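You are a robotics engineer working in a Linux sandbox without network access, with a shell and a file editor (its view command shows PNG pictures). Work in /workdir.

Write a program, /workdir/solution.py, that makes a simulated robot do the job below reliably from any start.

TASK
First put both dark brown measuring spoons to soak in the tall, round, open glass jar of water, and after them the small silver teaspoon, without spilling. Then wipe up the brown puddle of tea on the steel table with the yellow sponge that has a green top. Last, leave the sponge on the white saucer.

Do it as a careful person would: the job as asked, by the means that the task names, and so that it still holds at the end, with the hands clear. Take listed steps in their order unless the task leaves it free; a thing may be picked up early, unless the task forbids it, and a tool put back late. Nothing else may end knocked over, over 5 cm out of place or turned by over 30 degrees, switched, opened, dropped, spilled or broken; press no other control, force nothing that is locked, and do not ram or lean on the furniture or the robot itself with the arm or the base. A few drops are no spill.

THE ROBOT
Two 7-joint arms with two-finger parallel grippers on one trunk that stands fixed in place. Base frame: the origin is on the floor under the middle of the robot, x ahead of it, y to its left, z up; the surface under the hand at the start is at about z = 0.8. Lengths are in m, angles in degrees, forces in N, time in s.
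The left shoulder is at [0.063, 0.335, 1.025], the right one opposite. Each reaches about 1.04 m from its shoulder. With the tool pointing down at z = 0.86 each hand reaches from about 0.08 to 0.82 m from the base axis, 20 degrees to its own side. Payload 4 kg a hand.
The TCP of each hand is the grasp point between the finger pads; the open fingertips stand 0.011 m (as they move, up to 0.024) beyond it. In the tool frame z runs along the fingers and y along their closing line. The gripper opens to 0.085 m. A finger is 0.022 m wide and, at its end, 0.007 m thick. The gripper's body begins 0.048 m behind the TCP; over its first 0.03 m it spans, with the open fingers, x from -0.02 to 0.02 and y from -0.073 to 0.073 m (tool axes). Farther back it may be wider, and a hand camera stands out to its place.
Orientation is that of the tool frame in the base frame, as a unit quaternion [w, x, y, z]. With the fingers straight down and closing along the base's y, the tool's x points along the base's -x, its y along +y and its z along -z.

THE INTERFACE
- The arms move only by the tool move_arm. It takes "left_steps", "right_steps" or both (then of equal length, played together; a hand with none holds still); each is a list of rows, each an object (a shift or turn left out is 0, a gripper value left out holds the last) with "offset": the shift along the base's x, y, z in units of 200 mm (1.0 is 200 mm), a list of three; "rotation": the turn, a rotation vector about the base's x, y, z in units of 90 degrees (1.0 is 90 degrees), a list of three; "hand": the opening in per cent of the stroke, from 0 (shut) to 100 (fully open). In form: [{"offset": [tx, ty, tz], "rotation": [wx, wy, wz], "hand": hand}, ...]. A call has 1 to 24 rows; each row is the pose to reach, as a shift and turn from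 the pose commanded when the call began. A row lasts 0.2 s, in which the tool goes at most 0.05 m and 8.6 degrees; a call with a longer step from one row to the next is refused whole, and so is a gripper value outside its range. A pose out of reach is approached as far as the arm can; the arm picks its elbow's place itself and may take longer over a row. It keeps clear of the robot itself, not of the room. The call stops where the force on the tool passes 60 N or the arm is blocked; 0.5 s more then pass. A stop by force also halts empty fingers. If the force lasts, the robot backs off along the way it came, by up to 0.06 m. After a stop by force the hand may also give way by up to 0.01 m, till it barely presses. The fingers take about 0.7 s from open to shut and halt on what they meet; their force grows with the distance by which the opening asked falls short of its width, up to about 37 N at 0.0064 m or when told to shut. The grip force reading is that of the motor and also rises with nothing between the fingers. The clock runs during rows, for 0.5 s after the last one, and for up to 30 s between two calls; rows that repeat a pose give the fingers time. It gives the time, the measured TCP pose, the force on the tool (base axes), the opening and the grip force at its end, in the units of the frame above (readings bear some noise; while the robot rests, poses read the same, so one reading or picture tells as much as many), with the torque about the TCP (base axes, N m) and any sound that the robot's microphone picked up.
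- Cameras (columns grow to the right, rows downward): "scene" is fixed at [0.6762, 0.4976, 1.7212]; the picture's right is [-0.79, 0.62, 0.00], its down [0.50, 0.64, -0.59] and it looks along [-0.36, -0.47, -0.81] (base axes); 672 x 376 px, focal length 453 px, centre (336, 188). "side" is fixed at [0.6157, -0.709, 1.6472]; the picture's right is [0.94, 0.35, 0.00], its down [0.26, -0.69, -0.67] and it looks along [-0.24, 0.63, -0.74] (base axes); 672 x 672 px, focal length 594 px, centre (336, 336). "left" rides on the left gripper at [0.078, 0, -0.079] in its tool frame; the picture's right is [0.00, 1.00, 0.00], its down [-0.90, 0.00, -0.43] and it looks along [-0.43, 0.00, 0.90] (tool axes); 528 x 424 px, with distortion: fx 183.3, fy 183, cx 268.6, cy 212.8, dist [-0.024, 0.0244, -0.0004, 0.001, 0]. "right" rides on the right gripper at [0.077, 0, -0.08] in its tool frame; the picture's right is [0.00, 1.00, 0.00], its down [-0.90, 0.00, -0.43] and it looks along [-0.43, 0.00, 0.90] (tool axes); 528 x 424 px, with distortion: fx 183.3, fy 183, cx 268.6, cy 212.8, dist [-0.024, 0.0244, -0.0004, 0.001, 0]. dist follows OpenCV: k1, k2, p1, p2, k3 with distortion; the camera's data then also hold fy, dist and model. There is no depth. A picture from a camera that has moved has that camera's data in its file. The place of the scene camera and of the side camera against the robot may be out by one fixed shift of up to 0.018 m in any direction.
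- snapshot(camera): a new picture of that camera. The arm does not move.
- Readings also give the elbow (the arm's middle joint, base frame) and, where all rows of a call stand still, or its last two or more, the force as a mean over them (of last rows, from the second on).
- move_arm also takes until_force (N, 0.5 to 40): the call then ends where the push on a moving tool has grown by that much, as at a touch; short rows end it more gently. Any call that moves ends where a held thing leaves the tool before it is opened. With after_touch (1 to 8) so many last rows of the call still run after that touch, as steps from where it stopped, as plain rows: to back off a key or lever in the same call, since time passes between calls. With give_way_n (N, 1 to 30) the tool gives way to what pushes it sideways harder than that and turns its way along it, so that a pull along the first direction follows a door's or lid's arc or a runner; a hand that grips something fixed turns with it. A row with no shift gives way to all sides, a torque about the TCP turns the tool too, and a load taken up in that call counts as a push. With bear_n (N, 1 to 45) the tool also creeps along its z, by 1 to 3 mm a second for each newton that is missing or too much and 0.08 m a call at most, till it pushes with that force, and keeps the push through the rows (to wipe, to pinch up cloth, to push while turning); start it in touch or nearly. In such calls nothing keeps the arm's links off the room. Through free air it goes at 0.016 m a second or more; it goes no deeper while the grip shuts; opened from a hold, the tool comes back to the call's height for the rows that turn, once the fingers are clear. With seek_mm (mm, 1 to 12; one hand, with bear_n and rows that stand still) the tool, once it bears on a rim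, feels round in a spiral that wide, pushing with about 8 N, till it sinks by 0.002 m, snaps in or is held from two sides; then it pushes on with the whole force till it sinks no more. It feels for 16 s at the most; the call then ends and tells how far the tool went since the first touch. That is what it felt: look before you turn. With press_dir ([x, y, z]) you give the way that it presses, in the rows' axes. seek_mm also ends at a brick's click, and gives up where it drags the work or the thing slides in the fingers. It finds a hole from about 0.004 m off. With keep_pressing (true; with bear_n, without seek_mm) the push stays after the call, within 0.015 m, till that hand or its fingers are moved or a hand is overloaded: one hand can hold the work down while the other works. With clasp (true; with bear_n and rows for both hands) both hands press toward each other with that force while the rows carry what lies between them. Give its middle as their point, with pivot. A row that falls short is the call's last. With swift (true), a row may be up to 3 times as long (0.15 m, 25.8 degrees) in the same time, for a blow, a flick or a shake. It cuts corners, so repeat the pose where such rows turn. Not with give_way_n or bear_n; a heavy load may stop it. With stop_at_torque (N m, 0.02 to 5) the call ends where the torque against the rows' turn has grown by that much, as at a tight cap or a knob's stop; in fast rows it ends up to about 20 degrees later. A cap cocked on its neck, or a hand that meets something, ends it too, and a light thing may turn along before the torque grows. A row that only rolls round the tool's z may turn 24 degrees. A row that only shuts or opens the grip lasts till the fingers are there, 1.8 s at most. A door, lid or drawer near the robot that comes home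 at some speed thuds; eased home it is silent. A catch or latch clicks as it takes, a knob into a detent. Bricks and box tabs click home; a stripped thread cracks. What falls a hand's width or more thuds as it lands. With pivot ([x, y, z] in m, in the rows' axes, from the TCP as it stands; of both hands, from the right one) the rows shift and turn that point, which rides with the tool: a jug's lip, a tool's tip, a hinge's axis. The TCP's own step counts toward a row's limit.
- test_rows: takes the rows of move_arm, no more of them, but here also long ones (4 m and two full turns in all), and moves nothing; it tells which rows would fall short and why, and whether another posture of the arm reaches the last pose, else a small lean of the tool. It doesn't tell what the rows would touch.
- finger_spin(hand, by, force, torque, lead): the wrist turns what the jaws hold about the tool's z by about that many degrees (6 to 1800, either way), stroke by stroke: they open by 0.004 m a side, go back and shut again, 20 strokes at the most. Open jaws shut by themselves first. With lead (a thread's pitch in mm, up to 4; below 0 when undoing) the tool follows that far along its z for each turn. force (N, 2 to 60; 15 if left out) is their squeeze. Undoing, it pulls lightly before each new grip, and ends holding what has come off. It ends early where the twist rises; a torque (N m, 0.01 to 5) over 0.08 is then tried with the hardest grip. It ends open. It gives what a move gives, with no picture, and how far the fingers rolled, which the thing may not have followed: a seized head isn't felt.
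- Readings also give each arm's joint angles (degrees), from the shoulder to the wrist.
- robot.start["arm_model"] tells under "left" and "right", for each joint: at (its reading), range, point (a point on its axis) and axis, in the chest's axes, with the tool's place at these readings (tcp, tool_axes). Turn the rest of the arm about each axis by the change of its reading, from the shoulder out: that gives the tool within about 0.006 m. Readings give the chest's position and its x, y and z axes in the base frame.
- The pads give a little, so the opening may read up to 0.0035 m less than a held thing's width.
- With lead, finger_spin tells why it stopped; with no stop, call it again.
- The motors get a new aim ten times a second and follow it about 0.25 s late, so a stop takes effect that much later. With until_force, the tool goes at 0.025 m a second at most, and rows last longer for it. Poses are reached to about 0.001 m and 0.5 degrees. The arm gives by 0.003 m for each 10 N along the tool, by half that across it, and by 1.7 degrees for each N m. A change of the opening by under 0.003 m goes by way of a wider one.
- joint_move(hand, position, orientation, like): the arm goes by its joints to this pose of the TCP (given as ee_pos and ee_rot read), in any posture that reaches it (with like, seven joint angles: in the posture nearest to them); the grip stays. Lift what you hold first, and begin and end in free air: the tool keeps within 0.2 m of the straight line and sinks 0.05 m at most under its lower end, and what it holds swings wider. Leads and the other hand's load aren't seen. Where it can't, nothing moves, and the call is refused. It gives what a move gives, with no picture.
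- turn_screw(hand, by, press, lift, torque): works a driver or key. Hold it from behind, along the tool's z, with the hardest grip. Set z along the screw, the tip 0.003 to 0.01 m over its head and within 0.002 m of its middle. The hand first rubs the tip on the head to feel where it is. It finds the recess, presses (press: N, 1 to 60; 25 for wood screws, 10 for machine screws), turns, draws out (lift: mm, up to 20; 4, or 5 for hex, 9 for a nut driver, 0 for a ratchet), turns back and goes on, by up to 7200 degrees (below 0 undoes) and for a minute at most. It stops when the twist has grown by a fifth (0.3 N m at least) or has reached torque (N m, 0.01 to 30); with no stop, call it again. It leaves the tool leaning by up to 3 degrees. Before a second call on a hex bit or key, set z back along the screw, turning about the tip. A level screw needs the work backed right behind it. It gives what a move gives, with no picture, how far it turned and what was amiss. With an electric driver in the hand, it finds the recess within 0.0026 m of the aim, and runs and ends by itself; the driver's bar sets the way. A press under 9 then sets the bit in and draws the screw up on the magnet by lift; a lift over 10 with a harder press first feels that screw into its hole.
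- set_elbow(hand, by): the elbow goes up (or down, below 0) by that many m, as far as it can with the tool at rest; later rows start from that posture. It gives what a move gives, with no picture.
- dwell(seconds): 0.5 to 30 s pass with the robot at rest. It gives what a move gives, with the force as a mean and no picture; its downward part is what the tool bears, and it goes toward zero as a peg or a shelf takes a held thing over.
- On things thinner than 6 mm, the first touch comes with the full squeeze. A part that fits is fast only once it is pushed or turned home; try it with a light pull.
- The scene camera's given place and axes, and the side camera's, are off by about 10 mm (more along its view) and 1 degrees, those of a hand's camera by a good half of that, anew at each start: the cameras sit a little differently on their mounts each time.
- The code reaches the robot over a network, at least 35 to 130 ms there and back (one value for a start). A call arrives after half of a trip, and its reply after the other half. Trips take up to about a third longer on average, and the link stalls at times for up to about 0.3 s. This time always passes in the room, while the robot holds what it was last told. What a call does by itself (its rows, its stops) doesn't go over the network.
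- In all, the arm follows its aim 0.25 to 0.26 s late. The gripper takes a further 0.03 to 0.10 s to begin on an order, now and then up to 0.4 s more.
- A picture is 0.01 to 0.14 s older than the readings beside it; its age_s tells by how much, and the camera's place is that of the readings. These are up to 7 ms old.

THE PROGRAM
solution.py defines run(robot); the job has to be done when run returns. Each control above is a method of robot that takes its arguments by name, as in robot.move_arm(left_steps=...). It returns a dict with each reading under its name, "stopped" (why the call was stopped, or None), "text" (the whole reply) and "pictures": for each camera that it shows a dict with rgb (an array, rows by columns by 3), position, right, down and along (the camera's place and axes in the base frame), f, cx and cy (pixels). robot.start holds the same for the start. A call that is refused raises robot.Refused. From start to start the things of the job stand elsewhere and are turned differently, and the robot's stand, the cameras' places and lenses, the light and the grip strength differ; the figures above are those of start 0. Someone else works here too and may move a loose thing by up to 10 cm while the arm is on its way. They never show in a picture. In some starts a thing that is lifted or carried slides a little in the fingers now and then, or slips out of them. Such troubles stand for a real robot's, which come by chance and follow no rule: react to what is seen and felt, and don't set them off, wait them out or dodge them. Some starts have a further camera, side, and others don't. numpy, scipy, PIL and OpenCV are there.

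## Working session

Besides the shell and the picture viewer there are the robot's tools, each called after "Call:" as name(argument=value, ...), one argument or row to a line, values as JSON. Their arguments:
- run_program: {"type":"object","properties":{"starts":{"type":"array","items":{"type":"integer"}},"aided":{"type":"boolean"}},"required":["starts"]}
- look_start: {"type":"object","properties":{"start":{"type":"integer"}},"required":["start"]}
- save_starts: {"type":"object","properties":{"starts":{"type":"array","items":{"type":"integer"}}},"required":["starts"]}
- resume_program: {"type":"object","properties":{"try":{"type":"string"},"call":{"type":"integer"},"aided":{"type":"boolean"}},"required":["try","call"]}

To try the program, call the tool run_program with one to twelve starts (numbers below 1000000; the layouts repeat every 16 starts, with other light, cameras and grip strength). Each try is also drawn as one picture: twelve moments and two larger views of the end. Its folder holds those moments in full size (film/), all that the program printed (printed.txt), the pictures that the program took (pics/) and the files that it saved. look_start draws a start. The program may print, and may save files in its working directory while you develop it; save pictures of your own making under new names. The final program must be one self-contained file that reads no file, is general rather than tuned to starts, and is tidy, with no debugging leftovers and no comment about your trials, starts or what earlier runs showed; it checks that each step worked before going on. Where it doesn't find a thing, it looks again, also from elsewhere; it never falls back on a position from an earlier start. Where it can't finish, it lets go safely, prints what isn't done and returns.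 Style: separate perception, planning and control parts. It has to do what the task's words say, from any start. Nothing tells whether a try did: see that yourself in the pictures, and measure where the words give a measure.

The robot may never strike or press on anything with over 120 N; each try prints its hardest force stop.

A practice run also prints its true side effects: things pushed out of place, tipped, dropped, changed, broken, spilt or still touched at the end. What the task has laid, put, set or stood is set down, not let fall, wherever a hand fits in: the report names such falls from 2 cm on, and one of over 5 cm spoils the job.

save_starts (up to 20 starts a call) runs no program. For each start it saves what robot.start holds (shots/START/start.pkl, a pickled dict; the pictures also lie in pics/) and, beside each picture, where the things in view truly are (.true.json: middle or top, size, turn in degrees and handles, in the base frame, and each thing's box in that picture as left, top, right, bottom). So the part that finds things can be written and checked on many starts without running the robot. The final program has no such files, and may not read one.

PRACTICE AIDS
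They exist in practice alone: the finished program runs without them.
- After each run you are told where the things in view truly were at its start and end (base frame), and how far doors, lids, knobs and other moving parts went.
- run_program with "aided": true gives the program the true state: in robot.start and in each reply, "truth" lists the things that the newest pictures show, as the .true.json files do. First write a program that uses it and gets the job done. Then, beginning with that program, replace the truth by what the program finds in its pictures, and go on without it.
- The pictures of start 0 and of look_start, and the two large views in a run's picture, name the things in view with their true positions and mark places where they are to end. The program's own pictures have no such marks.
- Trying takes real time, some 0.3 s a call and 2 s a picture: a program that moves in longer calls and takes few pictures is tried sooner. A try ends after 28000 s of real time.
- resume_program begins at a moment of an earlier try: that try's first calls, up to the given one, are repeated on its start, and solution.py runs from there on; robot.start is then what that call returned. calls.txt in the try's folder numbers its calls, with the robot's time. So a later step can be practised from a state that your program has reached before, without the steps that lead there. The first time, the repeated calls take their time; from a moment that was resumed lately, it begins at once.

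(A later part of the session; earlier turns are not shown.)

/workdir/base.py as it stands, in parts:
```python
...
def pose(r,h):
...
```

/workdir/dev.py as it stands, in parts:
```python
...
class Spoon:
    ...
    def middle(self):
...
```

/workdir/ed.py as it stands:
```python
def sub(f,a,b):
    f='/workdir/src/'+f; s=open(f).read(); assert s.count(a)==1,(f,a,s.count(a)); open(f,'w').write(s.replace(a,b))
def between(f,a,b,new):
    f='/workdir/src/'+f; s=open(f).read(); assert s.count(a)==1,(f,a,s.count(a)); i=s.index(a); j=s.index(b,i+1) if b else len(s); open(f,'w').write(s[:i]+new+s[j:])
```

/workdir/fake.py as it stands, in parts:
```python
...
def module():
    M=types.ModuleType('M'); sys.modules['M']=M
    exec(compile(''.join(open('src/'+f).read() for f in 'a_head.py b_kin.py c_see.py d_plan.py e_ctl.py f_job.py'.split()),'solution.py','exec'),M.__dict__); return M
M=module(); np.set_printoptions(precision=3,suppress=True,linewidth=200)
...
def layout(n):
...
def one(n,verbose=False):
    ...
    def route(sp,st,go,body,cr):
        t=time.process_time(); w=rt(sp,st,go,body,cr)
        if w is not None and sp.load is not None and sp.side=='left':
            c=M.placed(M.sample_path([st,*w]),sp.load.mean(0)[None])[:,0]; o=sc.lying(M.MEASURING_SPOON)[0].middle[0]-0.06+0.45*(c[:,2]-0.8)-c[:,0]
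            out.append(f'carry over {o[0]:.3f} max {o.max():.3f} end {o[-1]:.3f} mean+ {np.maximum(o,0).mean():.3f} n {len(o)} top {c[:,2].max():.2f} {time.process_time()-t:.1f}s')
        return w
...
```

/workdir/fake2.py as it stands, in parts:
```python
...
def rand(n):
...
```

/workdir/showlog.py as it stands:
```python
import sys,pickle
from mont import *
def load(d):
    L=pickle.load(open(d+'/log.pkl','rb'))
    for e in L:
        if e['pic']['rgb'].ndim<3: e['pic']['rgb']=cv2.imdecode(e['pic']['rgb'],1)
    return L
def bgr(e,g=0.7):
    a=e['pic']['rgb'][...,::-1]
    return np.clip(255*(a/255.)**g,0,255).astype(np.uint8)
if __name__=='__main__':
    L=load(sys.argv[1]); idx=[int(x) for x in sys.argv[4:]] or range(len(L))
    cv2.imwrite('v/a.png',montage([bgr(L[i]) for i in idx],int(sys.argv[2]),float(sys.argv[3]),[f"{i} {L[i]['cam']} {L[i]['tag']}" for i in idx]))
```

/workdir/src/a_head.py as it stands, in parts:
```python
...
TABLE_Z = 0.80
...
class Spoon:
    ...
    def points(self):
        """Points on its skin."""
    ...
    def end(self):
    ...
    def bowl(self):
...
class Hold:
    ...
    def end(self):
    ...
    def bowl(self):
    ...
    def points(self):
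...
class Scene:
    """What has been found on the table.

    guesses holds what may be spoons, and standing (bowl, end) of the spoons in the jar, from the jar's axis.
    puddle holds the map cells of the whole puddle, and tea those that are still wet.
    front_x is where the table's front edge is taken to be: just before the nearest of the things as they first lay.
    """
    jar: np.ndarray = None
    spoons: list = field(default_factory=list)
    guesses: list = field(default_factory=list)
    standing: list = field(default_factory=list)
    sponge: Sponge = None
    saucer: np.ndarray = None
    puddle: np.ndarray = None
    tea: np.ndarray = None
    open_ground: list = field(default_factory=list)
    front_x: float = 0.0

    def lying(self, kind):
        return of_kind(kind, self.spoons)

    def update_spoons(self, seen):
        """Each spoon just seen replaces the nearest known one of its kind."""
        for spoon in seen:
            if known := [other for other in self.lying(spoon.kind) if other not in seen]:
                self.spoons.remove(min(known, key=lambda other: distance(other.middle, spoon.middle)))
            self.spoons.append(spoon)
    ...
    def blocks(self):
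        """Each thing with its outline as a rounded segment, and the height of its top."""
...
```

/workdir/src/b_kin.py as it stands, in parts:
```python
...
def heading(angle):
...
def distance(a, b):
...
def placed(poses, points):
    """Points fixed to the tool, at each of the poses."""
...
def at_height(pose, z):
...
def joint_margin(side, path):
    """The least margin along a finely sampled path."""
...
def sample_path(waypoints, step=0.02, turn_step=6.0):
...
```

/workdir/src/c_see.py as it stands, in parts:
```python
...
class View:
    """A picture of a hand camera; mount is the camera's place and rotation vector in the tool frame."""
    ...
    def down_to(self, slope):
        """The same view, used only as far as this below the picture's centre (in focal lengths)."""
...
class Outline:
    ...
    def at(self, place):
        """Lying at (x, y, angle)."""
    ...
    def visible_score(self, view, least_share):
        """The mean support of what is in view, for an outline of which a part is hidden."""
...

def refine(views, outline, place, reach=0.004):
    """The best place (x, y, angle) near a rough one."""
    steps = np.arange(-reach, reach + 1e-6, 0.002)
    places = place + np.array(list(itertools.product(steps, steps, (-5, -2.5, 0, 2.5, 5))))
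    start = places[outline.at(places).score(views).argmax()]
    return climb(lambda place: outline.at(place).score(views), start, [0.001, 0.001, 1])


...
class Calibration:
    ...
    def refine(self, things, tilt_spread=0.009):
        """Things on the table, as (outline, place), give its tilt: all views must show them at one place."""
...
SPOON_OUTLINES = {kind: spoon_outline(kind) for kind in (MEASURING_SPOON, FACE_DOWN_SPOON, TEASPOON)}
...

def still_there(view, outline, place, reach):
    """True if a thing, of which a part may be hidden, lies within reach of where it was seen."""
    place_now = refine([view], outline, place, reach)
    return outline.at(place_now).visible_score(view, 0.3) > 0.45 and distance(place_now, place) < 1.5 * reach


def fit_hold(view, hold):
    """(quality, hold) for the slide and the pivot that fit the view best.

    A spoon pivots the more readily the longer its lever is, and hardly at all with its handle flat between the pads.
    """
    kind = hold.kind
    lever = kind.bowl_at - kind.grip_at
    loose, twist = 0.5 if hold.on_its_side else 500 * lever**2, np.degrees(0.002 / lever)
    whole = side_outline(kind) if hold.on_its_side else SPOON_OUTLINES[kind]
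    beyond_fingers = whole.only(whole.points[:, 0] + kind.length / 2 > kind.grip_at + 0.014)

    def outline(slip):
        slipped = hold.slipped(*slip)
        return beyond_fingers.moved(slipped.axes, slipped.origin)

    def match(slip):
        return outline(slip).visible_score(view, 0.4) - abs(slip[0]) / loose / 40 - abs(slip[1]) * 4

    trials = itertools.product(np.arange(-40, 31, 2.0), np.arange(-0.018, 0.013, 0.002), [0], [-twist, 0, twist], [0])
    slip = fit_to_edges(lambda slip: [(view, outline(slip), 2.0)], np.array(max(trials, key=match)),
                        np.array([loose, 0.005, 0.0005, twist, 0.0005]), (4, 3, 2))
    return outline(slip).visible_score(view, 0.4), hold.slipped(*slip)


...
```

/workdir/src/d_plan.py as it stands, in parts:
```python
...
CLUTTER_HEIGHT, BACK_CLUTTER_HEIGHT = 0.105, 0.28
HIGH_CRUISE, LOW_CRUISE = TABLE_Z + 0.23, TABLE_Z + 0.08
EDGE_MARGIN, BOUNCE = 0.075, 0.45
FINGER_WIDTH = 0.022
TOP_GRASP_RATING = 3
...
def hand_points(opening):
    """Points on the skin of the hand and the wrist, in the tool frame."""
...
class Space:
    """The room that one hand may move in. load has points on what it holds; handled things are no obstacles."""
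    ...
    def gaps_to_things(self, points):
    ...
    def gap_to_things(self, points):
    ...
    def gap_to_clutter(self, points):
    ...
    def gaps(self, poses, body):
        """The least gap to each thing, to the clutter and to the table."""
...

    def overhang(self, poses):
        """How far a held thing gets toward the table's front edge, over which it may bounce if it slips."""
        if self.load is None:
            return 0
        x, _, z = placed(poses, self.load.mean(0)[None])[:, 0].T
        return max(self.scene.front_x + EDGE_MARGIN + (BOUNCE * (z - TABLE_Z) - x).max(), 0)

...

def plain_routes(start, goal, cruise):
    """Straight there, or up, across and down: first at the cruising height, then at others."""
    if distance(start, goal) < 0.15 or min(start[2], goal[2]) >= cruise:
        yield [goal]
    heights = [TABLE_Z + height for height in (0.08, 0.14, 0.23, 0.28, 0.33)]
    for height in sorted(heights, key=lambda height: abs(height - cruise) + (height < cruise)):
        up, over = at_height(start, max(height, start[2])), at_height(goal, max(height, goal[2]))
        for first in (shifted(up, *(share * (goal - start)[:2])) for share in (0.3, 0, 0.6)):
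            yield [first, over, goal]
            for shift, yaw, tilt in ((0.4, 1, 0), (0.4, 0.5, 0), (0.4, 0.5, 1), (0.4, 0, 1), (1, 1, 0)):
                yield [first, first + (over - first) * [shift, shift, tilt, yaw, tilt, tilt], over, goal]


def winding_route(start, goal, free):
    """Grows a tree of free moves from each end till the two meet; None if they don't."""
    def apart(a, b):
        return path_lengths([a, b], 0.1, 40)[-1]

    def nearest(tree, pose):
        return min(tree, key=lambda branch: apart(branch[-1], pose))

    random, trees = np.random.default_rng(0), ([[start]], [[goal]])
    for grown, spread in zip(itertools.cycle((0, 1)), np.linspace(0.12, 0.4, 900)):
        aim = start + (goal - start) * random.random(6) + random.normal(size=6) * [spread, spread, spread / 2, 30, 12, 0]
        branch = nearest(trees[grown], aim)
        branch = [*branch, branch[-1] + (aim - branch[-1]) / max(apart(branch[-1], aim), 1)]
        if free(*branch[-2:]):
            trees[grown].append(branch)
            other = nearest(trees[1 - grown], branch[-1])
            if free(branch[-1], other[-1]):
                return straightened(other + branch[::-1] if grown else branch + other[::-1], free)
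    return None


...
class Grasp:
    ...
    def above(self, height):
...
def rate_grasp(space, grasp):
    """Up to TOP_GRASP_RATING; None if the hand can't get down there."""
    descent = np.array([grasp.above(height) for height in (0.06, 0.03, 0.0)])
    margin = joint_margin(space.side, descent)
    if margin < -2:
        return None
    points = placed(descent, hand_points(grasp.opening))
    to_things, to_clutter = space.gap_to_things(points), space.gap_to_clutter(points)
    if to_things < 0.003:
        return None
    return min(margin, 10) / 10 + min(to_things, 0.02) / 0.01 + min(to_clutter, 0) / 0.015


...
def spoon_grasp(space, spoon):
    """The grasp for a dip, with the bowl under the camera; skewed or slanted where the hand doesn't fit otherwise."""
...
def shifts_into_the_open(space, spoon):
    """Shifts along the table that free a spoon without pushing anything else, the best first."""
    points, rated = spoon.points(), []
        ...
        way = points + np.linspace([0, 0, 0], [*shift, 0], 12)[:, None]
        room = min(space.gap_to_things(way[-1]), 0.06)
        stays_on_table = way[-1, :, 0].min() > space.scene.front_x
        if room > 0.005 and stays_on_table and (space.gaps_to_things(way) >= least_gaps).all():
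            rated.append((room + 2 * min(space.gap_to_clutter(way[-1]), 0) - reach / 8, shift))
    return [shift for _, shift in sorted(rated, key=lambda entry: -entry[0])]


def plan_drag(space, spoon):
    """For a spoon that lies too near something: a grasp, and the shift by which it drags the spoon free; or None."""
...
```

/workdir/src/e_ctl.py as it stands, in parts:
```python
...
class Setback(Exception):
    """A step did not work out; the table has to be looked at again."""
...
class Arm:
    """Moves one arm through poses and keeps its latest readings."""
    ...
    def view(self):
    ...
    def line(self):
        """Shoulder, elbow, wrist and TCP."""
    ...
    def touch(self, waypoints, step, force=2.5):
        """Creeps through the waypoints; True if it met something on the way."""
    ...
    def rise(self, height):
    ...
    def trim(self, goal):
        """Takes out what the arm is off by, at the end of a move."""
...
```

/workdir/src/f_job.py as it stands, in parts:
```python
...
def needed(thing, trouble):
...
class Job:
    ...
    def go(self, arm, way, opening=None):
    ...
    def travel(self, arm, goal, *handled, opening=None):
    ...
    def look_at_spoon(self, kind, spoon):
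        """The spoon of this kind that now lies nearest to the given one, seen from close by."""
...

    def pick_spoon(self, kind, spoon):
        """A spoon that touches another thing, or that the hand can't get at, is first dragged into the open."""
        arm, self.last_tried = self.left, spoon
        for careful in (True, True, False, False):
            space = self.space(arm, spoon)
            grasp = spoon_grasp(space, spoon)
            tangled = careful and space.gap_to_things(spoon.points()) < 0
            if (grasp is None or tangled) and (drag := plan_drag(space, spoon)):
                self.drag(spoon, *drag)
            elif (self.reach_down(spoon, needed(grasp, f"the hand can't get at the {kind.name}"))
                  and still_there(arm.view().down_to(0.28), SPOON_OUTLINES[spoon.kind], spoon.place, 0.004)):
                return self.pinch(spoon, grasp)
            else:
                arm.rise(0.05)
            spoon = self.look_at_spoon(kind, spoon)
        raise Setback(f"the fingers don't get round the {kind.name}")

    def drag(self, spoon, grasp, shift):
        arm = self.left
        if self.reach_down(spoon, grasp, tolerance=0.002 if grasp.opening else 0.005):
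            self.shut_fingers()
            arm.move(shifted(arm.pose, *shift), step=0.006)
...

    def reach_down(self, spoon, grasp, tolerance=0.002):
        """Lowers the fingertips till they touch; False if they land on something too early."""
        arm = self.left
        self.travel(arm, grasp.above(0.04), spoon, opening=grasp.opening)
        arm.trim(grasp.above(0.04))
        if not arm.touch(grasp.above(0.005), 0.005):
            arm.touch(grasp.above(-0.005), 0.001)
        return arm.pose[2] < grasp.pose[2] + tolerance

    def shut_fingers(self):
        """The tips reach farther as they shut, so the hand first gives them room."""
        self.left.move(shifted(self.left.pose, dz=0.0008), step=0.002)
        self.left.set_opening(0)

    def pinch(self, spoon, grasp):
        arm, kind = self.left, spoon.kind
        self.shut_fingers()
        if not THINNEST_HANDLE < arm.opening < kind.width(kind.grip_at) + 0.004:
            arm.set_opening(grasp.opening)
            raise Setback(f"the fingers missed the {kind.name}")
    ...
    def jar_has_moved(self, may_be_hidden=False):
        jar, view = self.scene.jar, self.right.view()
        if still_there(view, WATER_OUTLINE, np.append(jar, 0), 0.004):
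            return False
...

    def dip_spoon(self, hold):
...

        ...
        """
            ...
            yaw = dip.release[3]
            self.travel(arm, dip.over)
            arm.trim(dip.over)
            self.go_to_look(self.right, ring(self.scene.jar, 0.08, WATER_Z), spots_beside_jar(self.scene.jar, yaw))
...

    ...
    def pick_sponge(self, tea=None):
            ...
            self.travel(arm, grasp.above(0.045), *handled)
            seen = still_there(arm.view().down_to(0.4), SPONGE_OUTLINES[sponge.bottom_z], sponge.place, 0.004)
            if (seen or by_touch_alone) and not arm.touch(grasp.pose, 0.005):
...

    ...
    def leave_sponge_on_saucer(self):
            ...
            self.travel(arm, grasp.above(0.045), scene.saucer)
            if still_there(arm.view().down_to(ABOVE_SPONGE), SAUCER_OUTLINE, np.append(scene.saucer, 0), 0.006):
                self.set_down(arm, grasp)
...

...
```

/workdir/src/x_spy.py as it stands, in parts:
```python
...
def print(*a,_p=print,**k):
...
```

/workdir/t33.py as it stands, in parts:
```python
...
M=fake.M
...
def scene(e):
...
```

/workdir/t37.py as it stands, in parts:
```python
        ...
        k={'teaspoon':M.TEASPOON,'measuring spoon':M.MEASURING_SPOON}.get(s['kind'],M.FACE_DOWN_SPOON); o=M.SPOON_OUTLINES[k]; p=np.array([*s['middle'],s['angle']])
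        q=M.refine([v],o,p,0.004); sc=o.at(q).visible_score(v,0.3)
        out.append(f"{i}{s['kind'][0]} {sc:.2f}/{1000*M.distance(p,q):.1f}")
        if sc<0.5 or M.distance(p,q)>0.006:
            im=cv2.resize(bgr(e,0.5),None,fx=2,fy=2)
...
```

View /workdir/v/b.png

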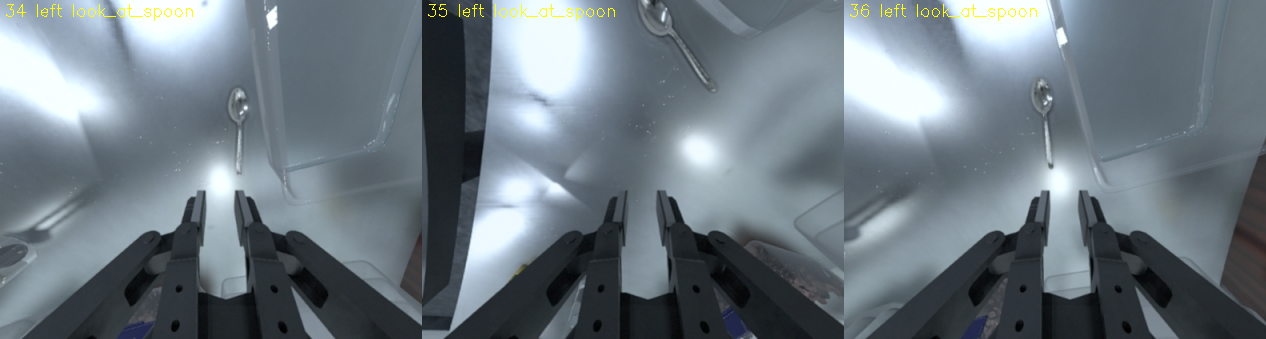

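```bash
cd /workdir && cat > /tmp/e.py <<'E'
import sys; sys.path.insert(0,'/workdir')
from ed import *
sub('a_head.py','''    front_x is where the table's front edge is taken to be: just before the nearest of the things as they first lay.
''','''    front_x is where the table's front edge is taken to be: just before the nearest of the things as they first lay.
    least_clutter_gap is how far inside the open ground a grasping hand has to stay, once it has bumped into something.
''')
sub('a_head.py','''    front_x: float = 0.0
''','''    front_x: float = 0.0
    least_clutter_gap: float = -np.inf
''')
sub('d_plan.py','''    if to_things < 0.003:
        return None''','''    if to_things < 0.003 or to_clutter < space.scene.least_clutter_gap:
        return None''')
sub('d_plan.py','''rated.append((room + 2 * min(space.gap_to_clutter(way[-1]), 0) - reach / 8, shift))''',
'''rated.append((room + min(space.gap_to_clutter(way[-1]), 0.08) - reach / 8, shift))''')
between('c_see.py','def still_there(','def fit_hold','''def still_there(view, outline, place, leeway):
    """True if a thing, of which a part may be hidden, lies no farther than that from where it was seen."""
    place_now = refine([view], outline, place, min(leeway / 1.5, 0.006))
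    return outline.at(place_now).visible_score(view, 0.3) > 0.45 and distance(place_now, place) < leeway


''')
sub('f_job.py','np.append(jar, 0), 0.004)','np.append(jar, 0), 0.006)')
sub('f_job.py','sponge.place, 0.004)','sponge.place, 0.006)')
sub('f_job.py','np.append(scene.saucer, 0), 0.006)','np.append(scene.saucer, 0), 0.009)')
between('f_job.py','    def pick_spoon(','    def drag(','''    def pick_spoon(self, kind, spoon):
        """A spoon that touches another thing, or that the hand can't get at, is first dragged into the open.

        The later tries are less choosy, and the last one goes by touch alone.
        """
        arm, self.last_tried = self.left, spoon
        for tries_left in (3, 2, 1, 0):
            space = self.space(arm, spoon)
            grasp = spoon_grasp(space, spoon)
            tangled = tries_left > 1 and space.gap_to_things(spoon.points()) < 0
            if (grasp is None or tangled) and (drag := plan_drag(space, spoon)):
                self.drag(spoon, *drag)
            elif (self.reach_down(spoon, needed(grasp, f"the hand can't get at the {kind.name}"))
                  and (not tries_left or spoon_between_fingers(arm.view(), spoon))):
                return self.pinch(spoon, grasp)
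            else:
                arm.rise(0.05)
            spoon = self.look_at_spoon(kind, spoon)
        raise Setback(f"the fingers don't get round the {kind.name}")

''')
sub('c_see.py','def fit_hold(view','''def spoon_between_fingers(view, spoon):
    return still_there(view.down_to(0.28), SPOON_OUTLINES[spoon.kind], spoon.place, 0.012)


def fit_hold(view''')
between('f_job.py','    def reach_down(','    def shut_fingers(','''    def reach_down(self, spoon, grasp, tolerance=0.002):
        """Lowers the fingertips till they touch; False if the hand lands on something too early."""
        arm = self.left
        self.travel(arm, grasp.above(0.07), spoon, opening=grasp.opening)
        arm.trim(grasp.above(0.07))
        if not arm.touch(grasp.above(0.005), 0.005):
            arm.touch(grasp.above(-0.005), 0.001)
        arrived = arm.pose[2] < grasp.pose[2] + tolerance
        if not arrived:
            self.note_bump(arm)
        return arrived

    def note_bump(self, arm):
        """A hand that was stopped at the border of the open ground keeps farther from it from now on."""
        gap = self.space(arm).gap_to_clutter(placed(arm.pose, arm.body))
        if gap < 0.015:
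            self.scene.least_clutter_gap = max(self.scene.least_clutter_gap, gap + 0.008)

''')
E
python /tmp/e.py
sed -i 's/q=M.refine(\[v\],o,p,0.004)/q=M.refine([v],o,p,0.006)/; s/M.distance(p,q)>0.006/M.distance(p,q)>0.009/' t37.py; python t37.py 'runs/02[4-7]*'
cat > t38.py <<'E'
"""teaspoon against the tub"""
from t33 import *
L=pickle.load(open('runs/027_start76/log.pkl','rb'))
sc=scene(L[36]); sc.front_x=L[36]['scene']['front_x']; sp=sc.spoons[0]; print(sp.place,sc.front_x)
space=M.Space(sc,'left',other,None,(sp,))
g=M.spoon_grasp(space,sp); print('bump gap',space.gap_to_clutter(M.placed(g.above(0.04),M.hand_points(g.opening))),'full',space.gap_to_clutter(M.placed(g.pose,M.hand_points(g.opening))))
for least in(-1,-0.03,-0.02,-0.01,-0.003,0.003,0.01,0.016,0.022):
    sc.least_clutter_gap=least; t=time.process_time()
    g=M.spoon_grasp(space,sp); d=M.plan_drag(space,sp)
    print(least,'grasp',g and g.pose[3:],'drag',d,d and round(space.gap_to_clutter(M.placed(d[0].pose,M.hand_points(d[0].opening))),3),'%.1fs'%(time.process_time()-t))
E
python t38.py
```

```text
024_start54 13m 0.78/2.0 25m 0.63/4.3 39m 0.92/3.4 51m 0.81/5.5 63m 0.78/5.9 73t 0.78/0.7 89t 0.86/1.9
024_start56 13m 0.79/7.1 25m 0.90/2.5 33m 0.83/3.0 45m 0.89/2.0 57m 0.77/2.8 67t 0.84/2.1 79t 0.72/1.5
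024_start57 13m 0.85/2.8 25m 0.86/3.2 37m 0.55/2.0 49m 0.81/2.9 59t 0.87/1.9 75t 0.77/2.1
024_start59 13m 0.81/2.4 23m 0.84/2.5 35m 0.93/0.1 49m 0.90/0.3 59t 0.21/8.0 62t 0.76/5.4
025_start0 
026_start55 13m 0.81/3.1 25m 0.71/2.1 37m 0.69/4.7 47m 0.78/2.1 59m 0.88/2.5 69t 0.80/2.2 83t 0.72/1.0 95t 0.80/1.6
026_start61 13m 0.84/3.3 21m 0.78/3.7 29t 0.85/1.1 41t 0.78/0.4
026_start65 13m 0.81/5.2 25m 0.81/1.8 37m 0.76/1.3 51m 0.91/1.8 63m 0.85/1.8 71m 0.92/2.4 81t 0.82/1.8 95t 0.82/0.3
027_start66 13m 0.80/5.8 21m 0.81/2.3 29t 0.38/9.0 43t 0.80/0.3
027_start67 13m 0.80/3.3 23m 0.84/2.3 33t 0.81/3.7
027_start68 13m 0.81/2.1 25m 0.75/6.0 28m 0.80/6.0 31m 0.78/8.0 34m 0.75/3.9 46m 0.76/2.5 73m 0.89/5.9
027_start69 13m 0.85/3.4 23m 0.79/6.8 33t 0.75/1.3
027_start70 13m 0.79/3.8 23m 0.83/3.7 33t 0.84/0.9
027_start71 13m 0.84/8.0 23m 0.74/2.4 33t 0.82/1.4
027_start72 13m 0.79/5.9 25m 0.74/5.3 37t 0.83/0.6
027_start73 13m 0.82/2.3 21m 0.76/11.0 29t 0.87/1.3
027_start74 13m 0.76/6.3 21m 0.77/4.6 31t 0.65/1.2
027_start75 13m 0.82/10.2 21m 0.85/0.9 31t 0.19/7.7 34t 0.78/0.4
027_start76 13m 0.88/1.9 23m 0.80/5.6 33t 0.22/9.4 262t 0.84/1.0
027_start77 13m 0.79/2.8 23m 0.77/0.7 33t 0.84/0.5
[  0.513   0.586 170.093] 0.2837877092676005
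bump gap -0.00899999999999991 full -0.024678262927065875
-1 grasp [350.093   0.      0.   ] drag (Grasp(pose=array([ 0.466,  0.594,  0.829, 90.   ,  0.   ,  0.   ]), opening=0.0), array([-0.045, -0.078])) -0.001 1.2s
-0.03 grasp [350.093   0.      0.   ] drag (Grasp(pose=array([ 0.466,  0.594,  0.829, 90.   ,  0.   ,  0.   ]), opening=0.0), array([-0.045, -0.078])) -0.001 1.3s
-0.02 grasp [350.093   0.      8.   ] drag (Grasp(pose=array([ 0.466,  0.594,  0.829, 90.   ,  0.   ,  0.   ]), opening=0.0), array([-0.045, -0.078])) -0.001 1.3s
-0.01 grasp None drag (Grasp(pose=array([ 0.466,  0.594,  0.829, 90.   ,  0.   ,  0.   ]), opening=0.0), array([-0.045, -0.078])) -0.001 1.3s
-0.003 grasp None drag (Grasp(pose=array([ 0.466,  0.594,  0.829, 90.   ,  0.   ,  0.   ]), opening=0.0), array([-0.045, -0.078])) -0.001 1.3s
0.003 grasp None drag (Grasp(pose=array([  0.465,   0.588,   0.83 , 165.   ,   0.   , -15.   ]), opening=0.0), array([-0.045, -0.078])) 0.003 1.3s
0.01 grasp None drag (Grasp(pose=array([  0.468,   0.588,   0.831, 105.   ,  15.   ,   0.   ]), opening=0.0), array([-0.045, -0.078])) 0.014 1.3s
0.016 grasp None drag (Grasp(pose=array([ 0.466,  0.588,  0.831, 90.   , 15.   ,  0.   ]), opening=0.0), array([-0.045, -0.078])) 0.023 1.3s
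0.022 grasp None drag (Grasp(pose=array([ 0.466,  0.588,  0.831, 90.   , 15.   ,  0.   ]), opening=0.0), array([-0.045, -0.078])) 0.023 1.3s
```

```bash
cd /workdir && cat > /tmp/e.py <<'E'
import sys; sys.path.insert(0,'/workdir')
from ed import *
sub('c_see.py','refine([view], outline, place, min(leeway / 1.5, 0.006))','refine([view], outline, place)')
sub('c_see.py','''def refine(views, outline, place, reach=0.004):
    """The best place (x, y, angle) near a rough one."""
    steps = np.arange(-reach, reach + 1e-6, 0.002)
''','''def refine(views, outline, place):
    """The best place (x, y, angle) near a rough one."""
    steps = np.linspace(-0.004, 0.004, 5)
''')
sub('d_plan.py','''        room = min(space.gap_to_things(way[-1]), 0.06)
        stays_on_table = way[-1, :, 0].min() > space.scene.front_x
        if room > 0.005 and stays_on_table and (space.gaps_to_things(way) >= least_gaps).all():
            rated.append((room + min(space.gap_to_clutter(way[-1]), 0.08) - reach / 8, shift))''',
'''        room, to_edge = space.gap_to_things(way[-1]), way[-1, :, 0].min() - space.scene.front_x
        if room > 0.005 and to_edge > 0 and (space.gaps_to_things(way) >= least_gaps).all():
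            rated.append((min(room, 0.06) + min(space.gap_to_clutter(way[-1]), to_edge, 0.08) - reach / 8, shift))''')
E
python /tmp/e.py
cat > t39.py <<'E'
"""still_there for the saucer"""
import sys,glob,os,numpy as np,cv2
from fake import M
from showlog import load
for d in sorted(sum((glob.glob(a) for a in sys.argv[1:]),[])):
    if not os.path.exists(d+'/log.pkl'): continue
    L=load(d); out=[]
    for i,e in enumerate(L):
        if e['tag']!='leave_sponge_on_saucer' or e['read']['right_ee_pos'][2]>0.92: continue
        a=M.Arm.__new__(M.Arm); a.side='right'; a.reply=e['read']
        v=M.View(e['pic'],a.pose,e['mount']['right']).down_to(M.ABOVE_SPONGE); o=M.SAUCER_OUTLINE; p=np.append(e['scene']['saucer'],0)
        q=M.refine([v],o,p); print(f"{o.at(q).visible_score(v,0.3):.2f}/{1000*M.distance(p,q):.1f}",end=' ')
E
python t39.py 'runs/02[0-7]*'; echo; python t38.py | tail -4; sed -i 's/M.refine(\[v\],o,p,0.006)/M.refine([v],o,p)/' t37.py; python fake.py | grep -E "==|carry|done|Setback" | awk '{printf "%s%s", ($1=="=="?"\n":" | "), $0}' | sed 's/carry over//g' | cut -c1-260
```

```text
0.95/0.6 0.68/1.4 0.72/2.5 0.83/0.1 0.66/1.0 0.85/1.5 0.77/2.2 0.97/2.0 0.69/1.3 0.81/1.1 0.86/0.9 0.67/2.9 0.91/1.0 0.70/0.9 0.86/1.1 0.91/1.0 0.86/1.1 0.75/5.6 0.76/2.3 0.98/0.4 0.79/0.8 0.77/1.7 0.95/1.4 0.90/1.3 0.91/0.4 0.82/0.9 0.73/0.8 0.92/1.6 0.75/1.5 
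0.003 grasp None drag (Grasp(pose=array([  0.465,   0.588,   0.83 , 165.   ,   0.   , -15.   ]), opening=0.0), array([-0.045, -0.078])) 0.003 1.3s
0.01 grasp None drag (Grasp(pose=array([  0.468,   0.588,   0.831, 105.   ,  15.   ,   0.   ]), opening=0.0), array([-0.045, -0.078])) 0.014 1.3s
0.016 grasp None drag (Grasp(pose=array([ 0.466,  0.588,  0.831, 90.   , 15.   ,  0.   ]), opening=0.0), array([-0.045, -0.078])) 0.023 1.3s
0.022 grasp None drag (Grasp(pose=array([ 0.466,  0.588,  0.831, 90.   , 15.   ,  0.   ]), opening=0.0), array([-0.045, -0.078])) 0.023 1.3s

== 0 t 240 cpu 4 |    -0.054 max -0.054 end -0.237 mean+ 0.000 n 42 top 1.09 0.1s |    -0.051 max -0.015 end -0.238 mean+ 0.000 n 53 top 1.12 0.1s |    0.009 max 0.009 end -0.244 mean+ 0.000 n 39 top 1.07 0.0s |   The job is done.
== 1 t 239 cpu 5 |    -0.054 max -0.020 end -0.059 mean+ 0.000 n 36 top 1.09 0.1s |    -0.051 max 0.031 end -0.055 mean+ 0.006 n 26 top 1.09 0.3s |    -0.044 max 0.002 end -0.053 mean+ 0.000 n 39 top 1.07 0.0s |   The job is done.
== 2 t 252 cpu 4 |    -0.054 max -0.015 end -0.227 mean+ 0.000 n 52 top 1.09 0.1s |    -0.051 max 0.012 end -0.235 mean+ 0.001 n 57 top 1.12 0.1s |    -0.029 max 0.001 end -0.234 mean+ 0.000 n 73 top 1.11 0.1s |   The job is done.
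== 3 t 242 cpu 4 |    -0.054 max 0.001 end -0.199 mean+ 0.000 n 51 top 1.12 0.2s |    -0.051 max 0.008 end -0.197 mean+ 0.000 n 53 top 1.12 0.1s |    -0.069 max -0.016 end -0.199 mean+ 0.000 n 73 top 1.11 0.1s |   The job is done.
== 4 t 232 cpu 4 |    -0.054 max 0.033 end -0.057 mean+ 0.004 n 45 top 1.09 0.1s |    -0.051 max 0.035 end -0.053 mean+ 0.008 n 27 top 1.09 0.3s |    0.000 max 0.019 end -0.051 mean+ 0.006 n 57 top 1.11 0.1s |   The job is done.
== 5 t 243 cpu 3 |    -0.054 max 0.005 end -0.048 mean+ 0.000 n 41 top 1.12 0.1s |    -0.051 max 0.010 end -0.045 mean+ 0.001 n 43 top 1.12 0.1s |    0.026 max 0.104 end -0.044 mean+ 0.046 n 83 top 1.11 0.2s |   The job is done.
== 6 t 248 cpu 4 |    -0.054 max -0.036 end -0.178 mean+ 0.000 n 45 top 1.12 0.2s |    -0.051 max 0.035 end -0.175 mean+ 0.004 n 55 top 1.12 0.1s |    0.024 max 0.024 end -0.174 mean+ 0.001 n 65 top 1.11 0.1s |   The job is done.
== 7 t 243 cpu 3 |    -0.054 max -0.054 end -0.254 mean+ 0.000 n 47 top 1.09 0.0s |    -0.051 max 0.065 end -0.261 mean+ 0.027 n 54 top 1.12 0.1s |    -0.009 max -0.009 end -0.262 mean+ 0.000 n 36 top 1.07 0.0s |   The job is done.
== 8 t 246 cpu 3 |    -0.054 max -0.054 end -0.240 mean+ 0.000 n 51 top 1.12 0.1s |    -0.051 max 0.003 end -0.250 mean+ 0.000 n 57 top 1.12 0.1s |    0.015 max 0.015 end -0.249 mean+ 0.002 n 38 top 1.07 0.1s |   The job is done.
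== 9 t 243 cpu 3 |    -0.054 max -0.031 end -0.160 mean+ 0.000 n 50 top 1.12 0.1s |    -0.051 max -0.024 end -0.159 mean+ 0.000 n 49 top 1.12 0.1s |    0.029 max 0.029 end -0.157 mean+ 0.010 n 34 top 1.07 0.0s |   The job is done.
== 10 t 230 cpu 4 |    -0.054 max -0.007 end -0.088 mean+ 0.000 n 41 top 1.12 0.2s |    -0.051 max -0.034 end -0.085 mean+ 0.000 n 35 top 1.09 0.3s |    -0.044 max -0.012 end -0.082 mean+ 0.000 n 37 top 1.07 0.0s |   The job is done.
== 11 t 237 cpu 3 |    -0.054 max -0.010 end -0.180 mean+ 0.000 n 49 top 1.09 0.1s |    -0.051 max -0.030 end -0.178 mean+ 0.000 n 46 top 1.12 0.1s |    -0.027 max 0.008 end -0.180 mean+ 0.001 n 54 top 1.11 0.1s |   The job is done.
== 12 t 234 cpu 4 |    -0.054 max -0.012 end -0.135 mean+ 0.000 n 45 top 1.09 0.1s |    -0.051 max -0.038 end -0.131 mean+ 0.000 n 27 top 1.09 0.3s |    -0.065 max 0.005 end -0.129 mean+ 0.000 n 45 top 1.07 0.0s |   The job is done.
== 13 t 239 cpu 3 |    -0.054 max 0.000 end -0.182 mean+ 0.000 n 50 top 1.09 0.1s |    -0.051 max -0.033 end -0.187 mean+ 0.000 n 48 top 1.12 0.1s |    -0.021 max 0.012 end -0.186 mean+ 0.001 n 53 top 1.11 0.1s |   The job is done.
== 14 t 239 cpu 4 |    -0.054 max -0.054 end -0.234 mean+ 0.000 n 47 top 1.09 0.1s |    -0.051 max -0.011 end -0.230 mean+ 0.000 n 53 top 1.12 0.1s |    -0.030 max -0.010 end -0.232 mean+ 0.000 n 57 top 1.11 0.1s |   The job is done.
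== 15 t 246 cpu 4 |    -0.054 max 0.017 end -0.233 mean+ 0.001 n 34 top 1.09 0.1s |    -0.051 max -0.010 end -0.229 mean+ 0.000 n 53 top 1.12 0.1s |    0.037 max 0.053 end -0.231 mean+ 0.013 n 80 top 1.11 0.1s |   The job is done.
```

```bash
cd /workdir && cat > t40.py <<'E'
"""carry routes: picture and modelled landing risks"""
import fake,sys,time,numpy as np,cv2
from multiprocessing import Pool
M=fake.M
if len(sys.argv)>1: import fake2
def one(n):
    rec=[]; rt=M.Space.route
    def route(sp,st,go,body,cr):
        t=time.process_time(); w=rt(sp,st,go,body,cr)
        if w is not None and sp.load is not None and sp.side=='left': rec.append((M.sample_path([st,*w],0.015,3.75),sp.load,time.process_time()-t))
        return w
    M.Space.route=route; o=fake.one(n); M.Space.route=rt
    sc=fake2.rand(n) if len(sys.argv)>1 else fake.layout(n); edge=sc.lying(M.MEASURING_SPOON)[0].middle[0]-0.15
    im=np.full((300,420,3),255,np.uint8); P=lambda p:(int(420-(p[1]+0.25)*470),int(300-(p[0]-0.22)*470))
    cv2.line(im,P((edge,-1)),P((edge,1)),(0,0,0))
    for _,a,b,r,_ in sc.blocks(): cv2.line(im,P(a),P(b),(200,200,200),int(2*r*470))
    R=[]; rng=np.random.default_rng(0)
    for path,load,t in rec:
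        pts=M.placed(path,load); end=pts[:,:2].mean(1); bowl=pts[:,-1]; big=np.linalg.norm(end[0]-bowl[0])>0.14
        mid=0.45*end+0.55*bowl; h=mid[:,2]-0.8; u=M.heading(path[:,3]); v=M.heading(path[:,3]+90)
        a=rng.normal(0.45 if big else 0.2,0.24,(400,1,1)); b=rng.normal(0,0.18,(400,1,1))
        land=mid[:,:2]+h[:,None]*(a*u+b*v)
        off=(land[...,0]<edge+0.02).mean(); on=(np.min([M.distance(land+s*u,sc.sponge.middle) for s in(-0.06,0,0.06)],0)<0.04).mean()*0.5
        R.append((big,off,on,len(path),h.mean(),t))
        for e,bw,hh in list(zip(end,bowl,h))[::3]:
            c=cv2.applyColorMap(np.uint8([[min(hh/0.3,1)*255]]),cv2.COLORMAP_JET)[0,0].tolist(); cv2.line(im,P(e),P(bw),c); cv2.circle(im,P(bw),3 if big else 1,c)
    cv2.putText(im,f"{n} "+' '.join(f'{100*r[1]:.0f}/{100*r[2]:.0f}' for r in R),(5,15),0,0.5,(0,0,0))
    return im,R,o
if __name__=='__main__':
    res=Pool(2).map(one,range(*map(int,sys.argv[1:])) if len(sys.argv)>1 else range(16))
    cv2.imwrite('v/a.png',np.vstack([np.hstack([r[0] for r in res[i:i+4]]) for i in range(0,16,4)]))
    A=np.array([x for r in res for x in r[1]],float)
    for big in(1,0): print('big' if big else 'tea','off,on,n,h,cpu',A[A[:,0]==big,1:].mean(0),'max',A[A[:,0]==big,1:].max(0))
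    O='\n'.join(r[2] for r in res); print({k:O.count(k) for k in('job is done','Setback','wind ','Trace')})
E
python t40.py 100 148; python t40.py
```

```text
big off,on,n,h,cpu [ 0.018  0.011 67.885  0.251  0.131] max [ 0.137  0.074 85.     0.276  0.352]
tea off,on,n,h,cpu [ 0.002  0.003 75.083  0.246  0.086] max [  0.04    0.072 123.      0.288   0.259]
{'job is done': 48, 'Setback': 0, 'wind ': 76, 'Trace': 0}
big off,on,n,h,cpu [ 0.017  0.011 67.625  0.252  0.134] max [ 0.107  0.088 85.     0.276  0.333]
tea off,on,n,h,cpu [ 0.003  0.007 79.312  0.257  0.076] max [  0.016   0.087 126.      0.289   0.223]
{'job is done': 16, 'Setback': 0, 'wind ': 26, 'Trace': 0}
```

View /workdir/v/a.png

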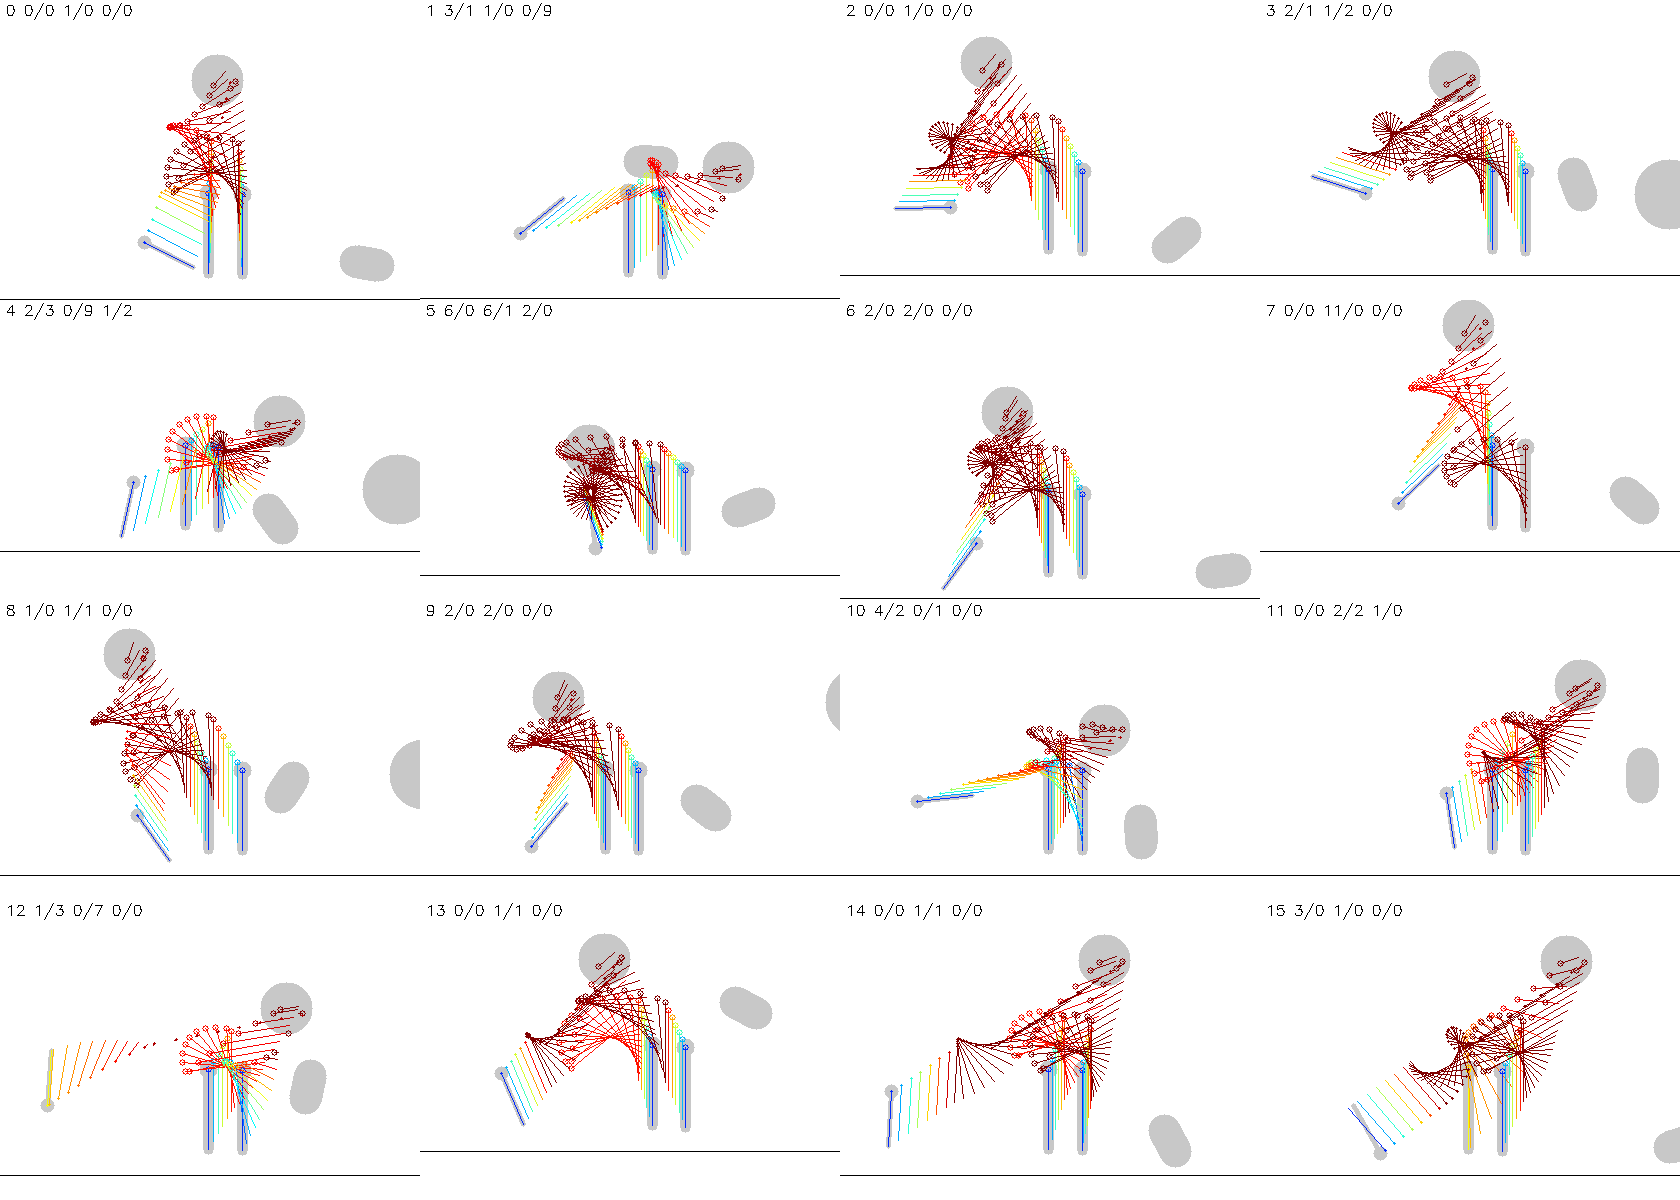

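```bash
cd /workdir && cat > t41.py <<'E'
"""things that moved without having been in the hand"""
import sys,glob,re,ast,numpy as np
n=0
for d in sorted(glob.glob('runs/0*')):
    try: L=open(d+'/dbg.txt').read().split('\n')
    except OSError: continue
    n+=1; last={}; calls=[]
    for l in L:
        if re.match(r' +\d+\.\d ',l): calls.append(l.split()[1])
        if l.startswith('    truth'):
            try: T=ast.literal_eval(l[10:])
            except Exception: continue
            ms=[t for t in T if t[0]=='measu']
            for i,t in enumerate(T):
                if t[0]=='measu' and len(ms)<2: continue
                k=t[0]+(str(ms.index(t)) if t[0]=='measu' else ''); p=np.array(t[1])
                if k in last and last[k][0][2]<0.89-0.06*('spo' not in k and 'gla' not in k) and np.linalg.norm(p-last[k][0])>0.015:
                    c=calls[last[k][1]:]
                    if k in('glass','sauce') or not (set(c)&{'pinch','drag','shut_fingers','wipe','wipe_up','leave_sponge_o','set_down'}) and abs(p[2]-last[k][0][2])<0.005: print(d[5:],k,last[k][0],np.round(p-last[k][0],3),list(dict.fromkeys(c))[:5])
                last[k]=(p,len(calls))
print(n)
E
python t41.py
```

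```text
012_start11 teasp [0.4   0.24  0.807] [ 0.    -0.084  0.   ] ['straddle']
014_start13 teasp [0.445 0.451 0.807] [ 0.072 -0.065  0.   ] ['straddle']
014_start18 teasp [0.416 0.455 0.807] [-0.048  0.017  0.   ] ['straddle']
015_start32 glass [0.686 0.18  0.882] [ 0.042 -0.065  0.   ] ['dip_spoon', 'park', 'clear_hands', 'sweep', 'look_from_both']
015_start41 teasp [0.371 0.377 0.807] [ 0.063 -0.001  0.   ] ['straddle']
015_start43 teasp [0.4   0.24  0.807] [ 0.089 -0.024  0.   ] ['straddle']
018_start53 teasp [0.376 0.276 0.807] [-0.008 -0.064  0.   ] ['straddle']
024_start54 teasp [0.449 0.18  0.807] [-0.057 -0.03   0.   ] ['straddle', 'pick_spoon', 'look_at_spoon']
024_start55 glass [0.805 0.2   0.882] [-0.131 -0.012  0.   ] ['clear_hands', 'park', 'sweep', 'look_into_jar']
024_start55 glass [0.674 0.187 0.882] [-0.014 -0.017  0.   ] ['dip_spoon']
024_start55 glass [0.66  0.17  0.882] [-0.172  0.2   -0.033] ['park', 'clear_hands', 'set_down', 'sweep', 'look_into_jar']
024_start56 teasp [0.361 0.323 0.807] [ 0.072 -0.028  0.   ] ['straddle']
024_start59 teasp [0.4   0.24  0.807] [-0.02   0.067  0.   ] ['straddle']
025_start0 measu0 [0.402 0.241 0.803] [ 0.01  -0.021  0.   ] ['-']
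025_start0 teasp [0.321 0.294 0.808] [-0.031  0.048  0.001] ['-']
027_start66 teasp [0.416 0.455 0.807] [ 0.017 -0.056  0.   ] ['reach_down']
027_start75 teasp [0.4   0.24  0.807] [-0.03   0.069  0.   ] ['reach_down']
027_start76 teasp [0.469 0.539 0.807] [0.044 0.046 0.   ] ['reach_down']
102
```

```bash
cd /workdir && cat > /tmp/e.py <<'E'
import sys; sys.path.insert(0,'/workdir')
from ed import *
sub('d_plan.py','''HIGH_CRUISE, LOW_CRUISE = TABLE_Z + 0.23, TABLE_Z + 0.08
EDGE_MARGIN, BOUNCE = 0.075, 0.45
''','''HIGH_CRUISE, LOW_CRUISE = TABLE_Z + 0.23, TABLE_Z + 0.09
EDGE_MARGIN, BOUNCE, BOUNCE_TOWARD_HANDLE = 0.075, 0.45, 0.4
''')
between('d_plan.py','    def overhang(','def plain_routes','''    def overhangs(self, poses, bounce=BOUNCE):
        """How far a held thing may get past the table's front edge if it slips; bounce is per metre of fall."""
        if self.load is None:
            return np.zeros(len(poses))
        x, _, z = placed(poses, self.load.mean(0)[None])[:, 0].T
        return np.maximum(self.scene.front_x + EDGE_MARGIN + bounce * (z - TABLE_Z) - x, 0)

    def fall_risk(self, waypoints):
        """Grows with how long a spoon is held high, and far more with how long it is held near the edge."""
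        path = sample_path(waypoints)
        bounce = BOUNCE + BOUNCE_TOWARD_HANDLE * np.maximum(-heading(path[:, 3])[:, 0], 0)
        return (path[:, 2] - TABLE_Z + 8 * self.overhangs(path, bounce)).sum()

    def route(self, start, goal, body, cruise):
        return self.first_free(plain_routes(start, goal, cruise), start, goal, body)

    def route_to_jar(self, start, goal, body):
        """For a held spoon: the route on which it would come to least harm if it fell."""
        routes = [*plain_routes(start, goal, HIGH_CRUISE), *low_routes(start, goal)]
        return self.first_free(sorted(routes, key=lambda route: self.fall_risk([start, *route])), start, goal, body)

    def first_free(self, routes, start, goal, body):
        """The first of the routes, else a winding one, that keeps clear and within the joints' ranges; or None."""
        if joint_margin(self.side, goal) < -2:
            return None
        most_overhang = self.overhangs([start, goal]).max() + 0.08
        least_margin = min(0.0, joint_margin(self.side, start) - 2, joint_margin(self.side, goal) - 2)
        least_gaps = np.minimum(0.025, np.minimum(self.gaps(start, body), self.gaps(goal, body)) - 0.003)

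        def free(*waypoints):
            path = sample_path(waypoints)
            return (joint_margin(self.side, path) >= least_margin and self.overhangs(path).max() <= most_overhang
                    and all((self.gaps(poses, body) >= least_gaps).all() for poses in (path[::4], path)))

        return next((route for route in routes if free(start, *route)), None) or winding_route(start, goal, free)


''')
sub('d_plan.py','def winding_route(','''def low_routes(start, goal):
    """Low over the table to a place beside the goal, and only there up."""
    for reach, direction, turned in itertools.product((0.14, 0.19, 0.25), range(0, 360, 20), (0, 0.5, 1)):
        beside = np.array([*(goal[:2] + reach * heading(direction)), LOW_CRUISE, start[3] + turned * (goal - start)[3], 0, 0])
        for height in (HIGH_CRUISE - 0.06, HIGH_CRUISE + 0.04):
            yield [at_height(start, max(start[2], LOW_CRUISE)), beside, np.array([*beside[:2], height, goal[3], 0, 0]), goal]


def winding_route(''')
sub('f_job.py','''            self.travel(arm, dip.over)
''','''            self.go(arm, self.space(arm).route_to_jar(arm.pose, dip.over, arm.body))
''')
E
python /tmp/e.py
sed -i 's/M.Space.route/M.Space.route_to_jar/g; s/def route(sp,st,go,body,cr)/def route(sp,st,go,body)/; s/rt(sp,st,go,body,cr)/rt(sp,st,go,body)/' t40.py fake.py
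python t40.py 100 148; python t40.py
```

```text
big off,on,n,h,cpu [ 0.011  0.011 63.781  0.226  0.86 ] max [ 0.137  0.074 88.     0.275  1.706]
tea off,on,n,h,cpu [ 0.001  0.004 72.542  0.224  0.685] max [  0.014   0.075 123.      0.288   1.79 ]
{'job is done': 48, 'Setback': 0, 'wind ': 75, 'Trace': 0}
big off,on,n,h,cpu [ 0.01   0.009 65.812  0.236  0.863] max [ 0.1    0.088 90.     0.273  1.304]
tea off,on,n,h,cpu [ 0.003  0.004 76.812  0.234  0.672] max [  0.031   0.045 126.      0.289   1.301]
{'job is done': 16, 'Setback': 0, 'wind ': 26, 'Trace': 0}
```

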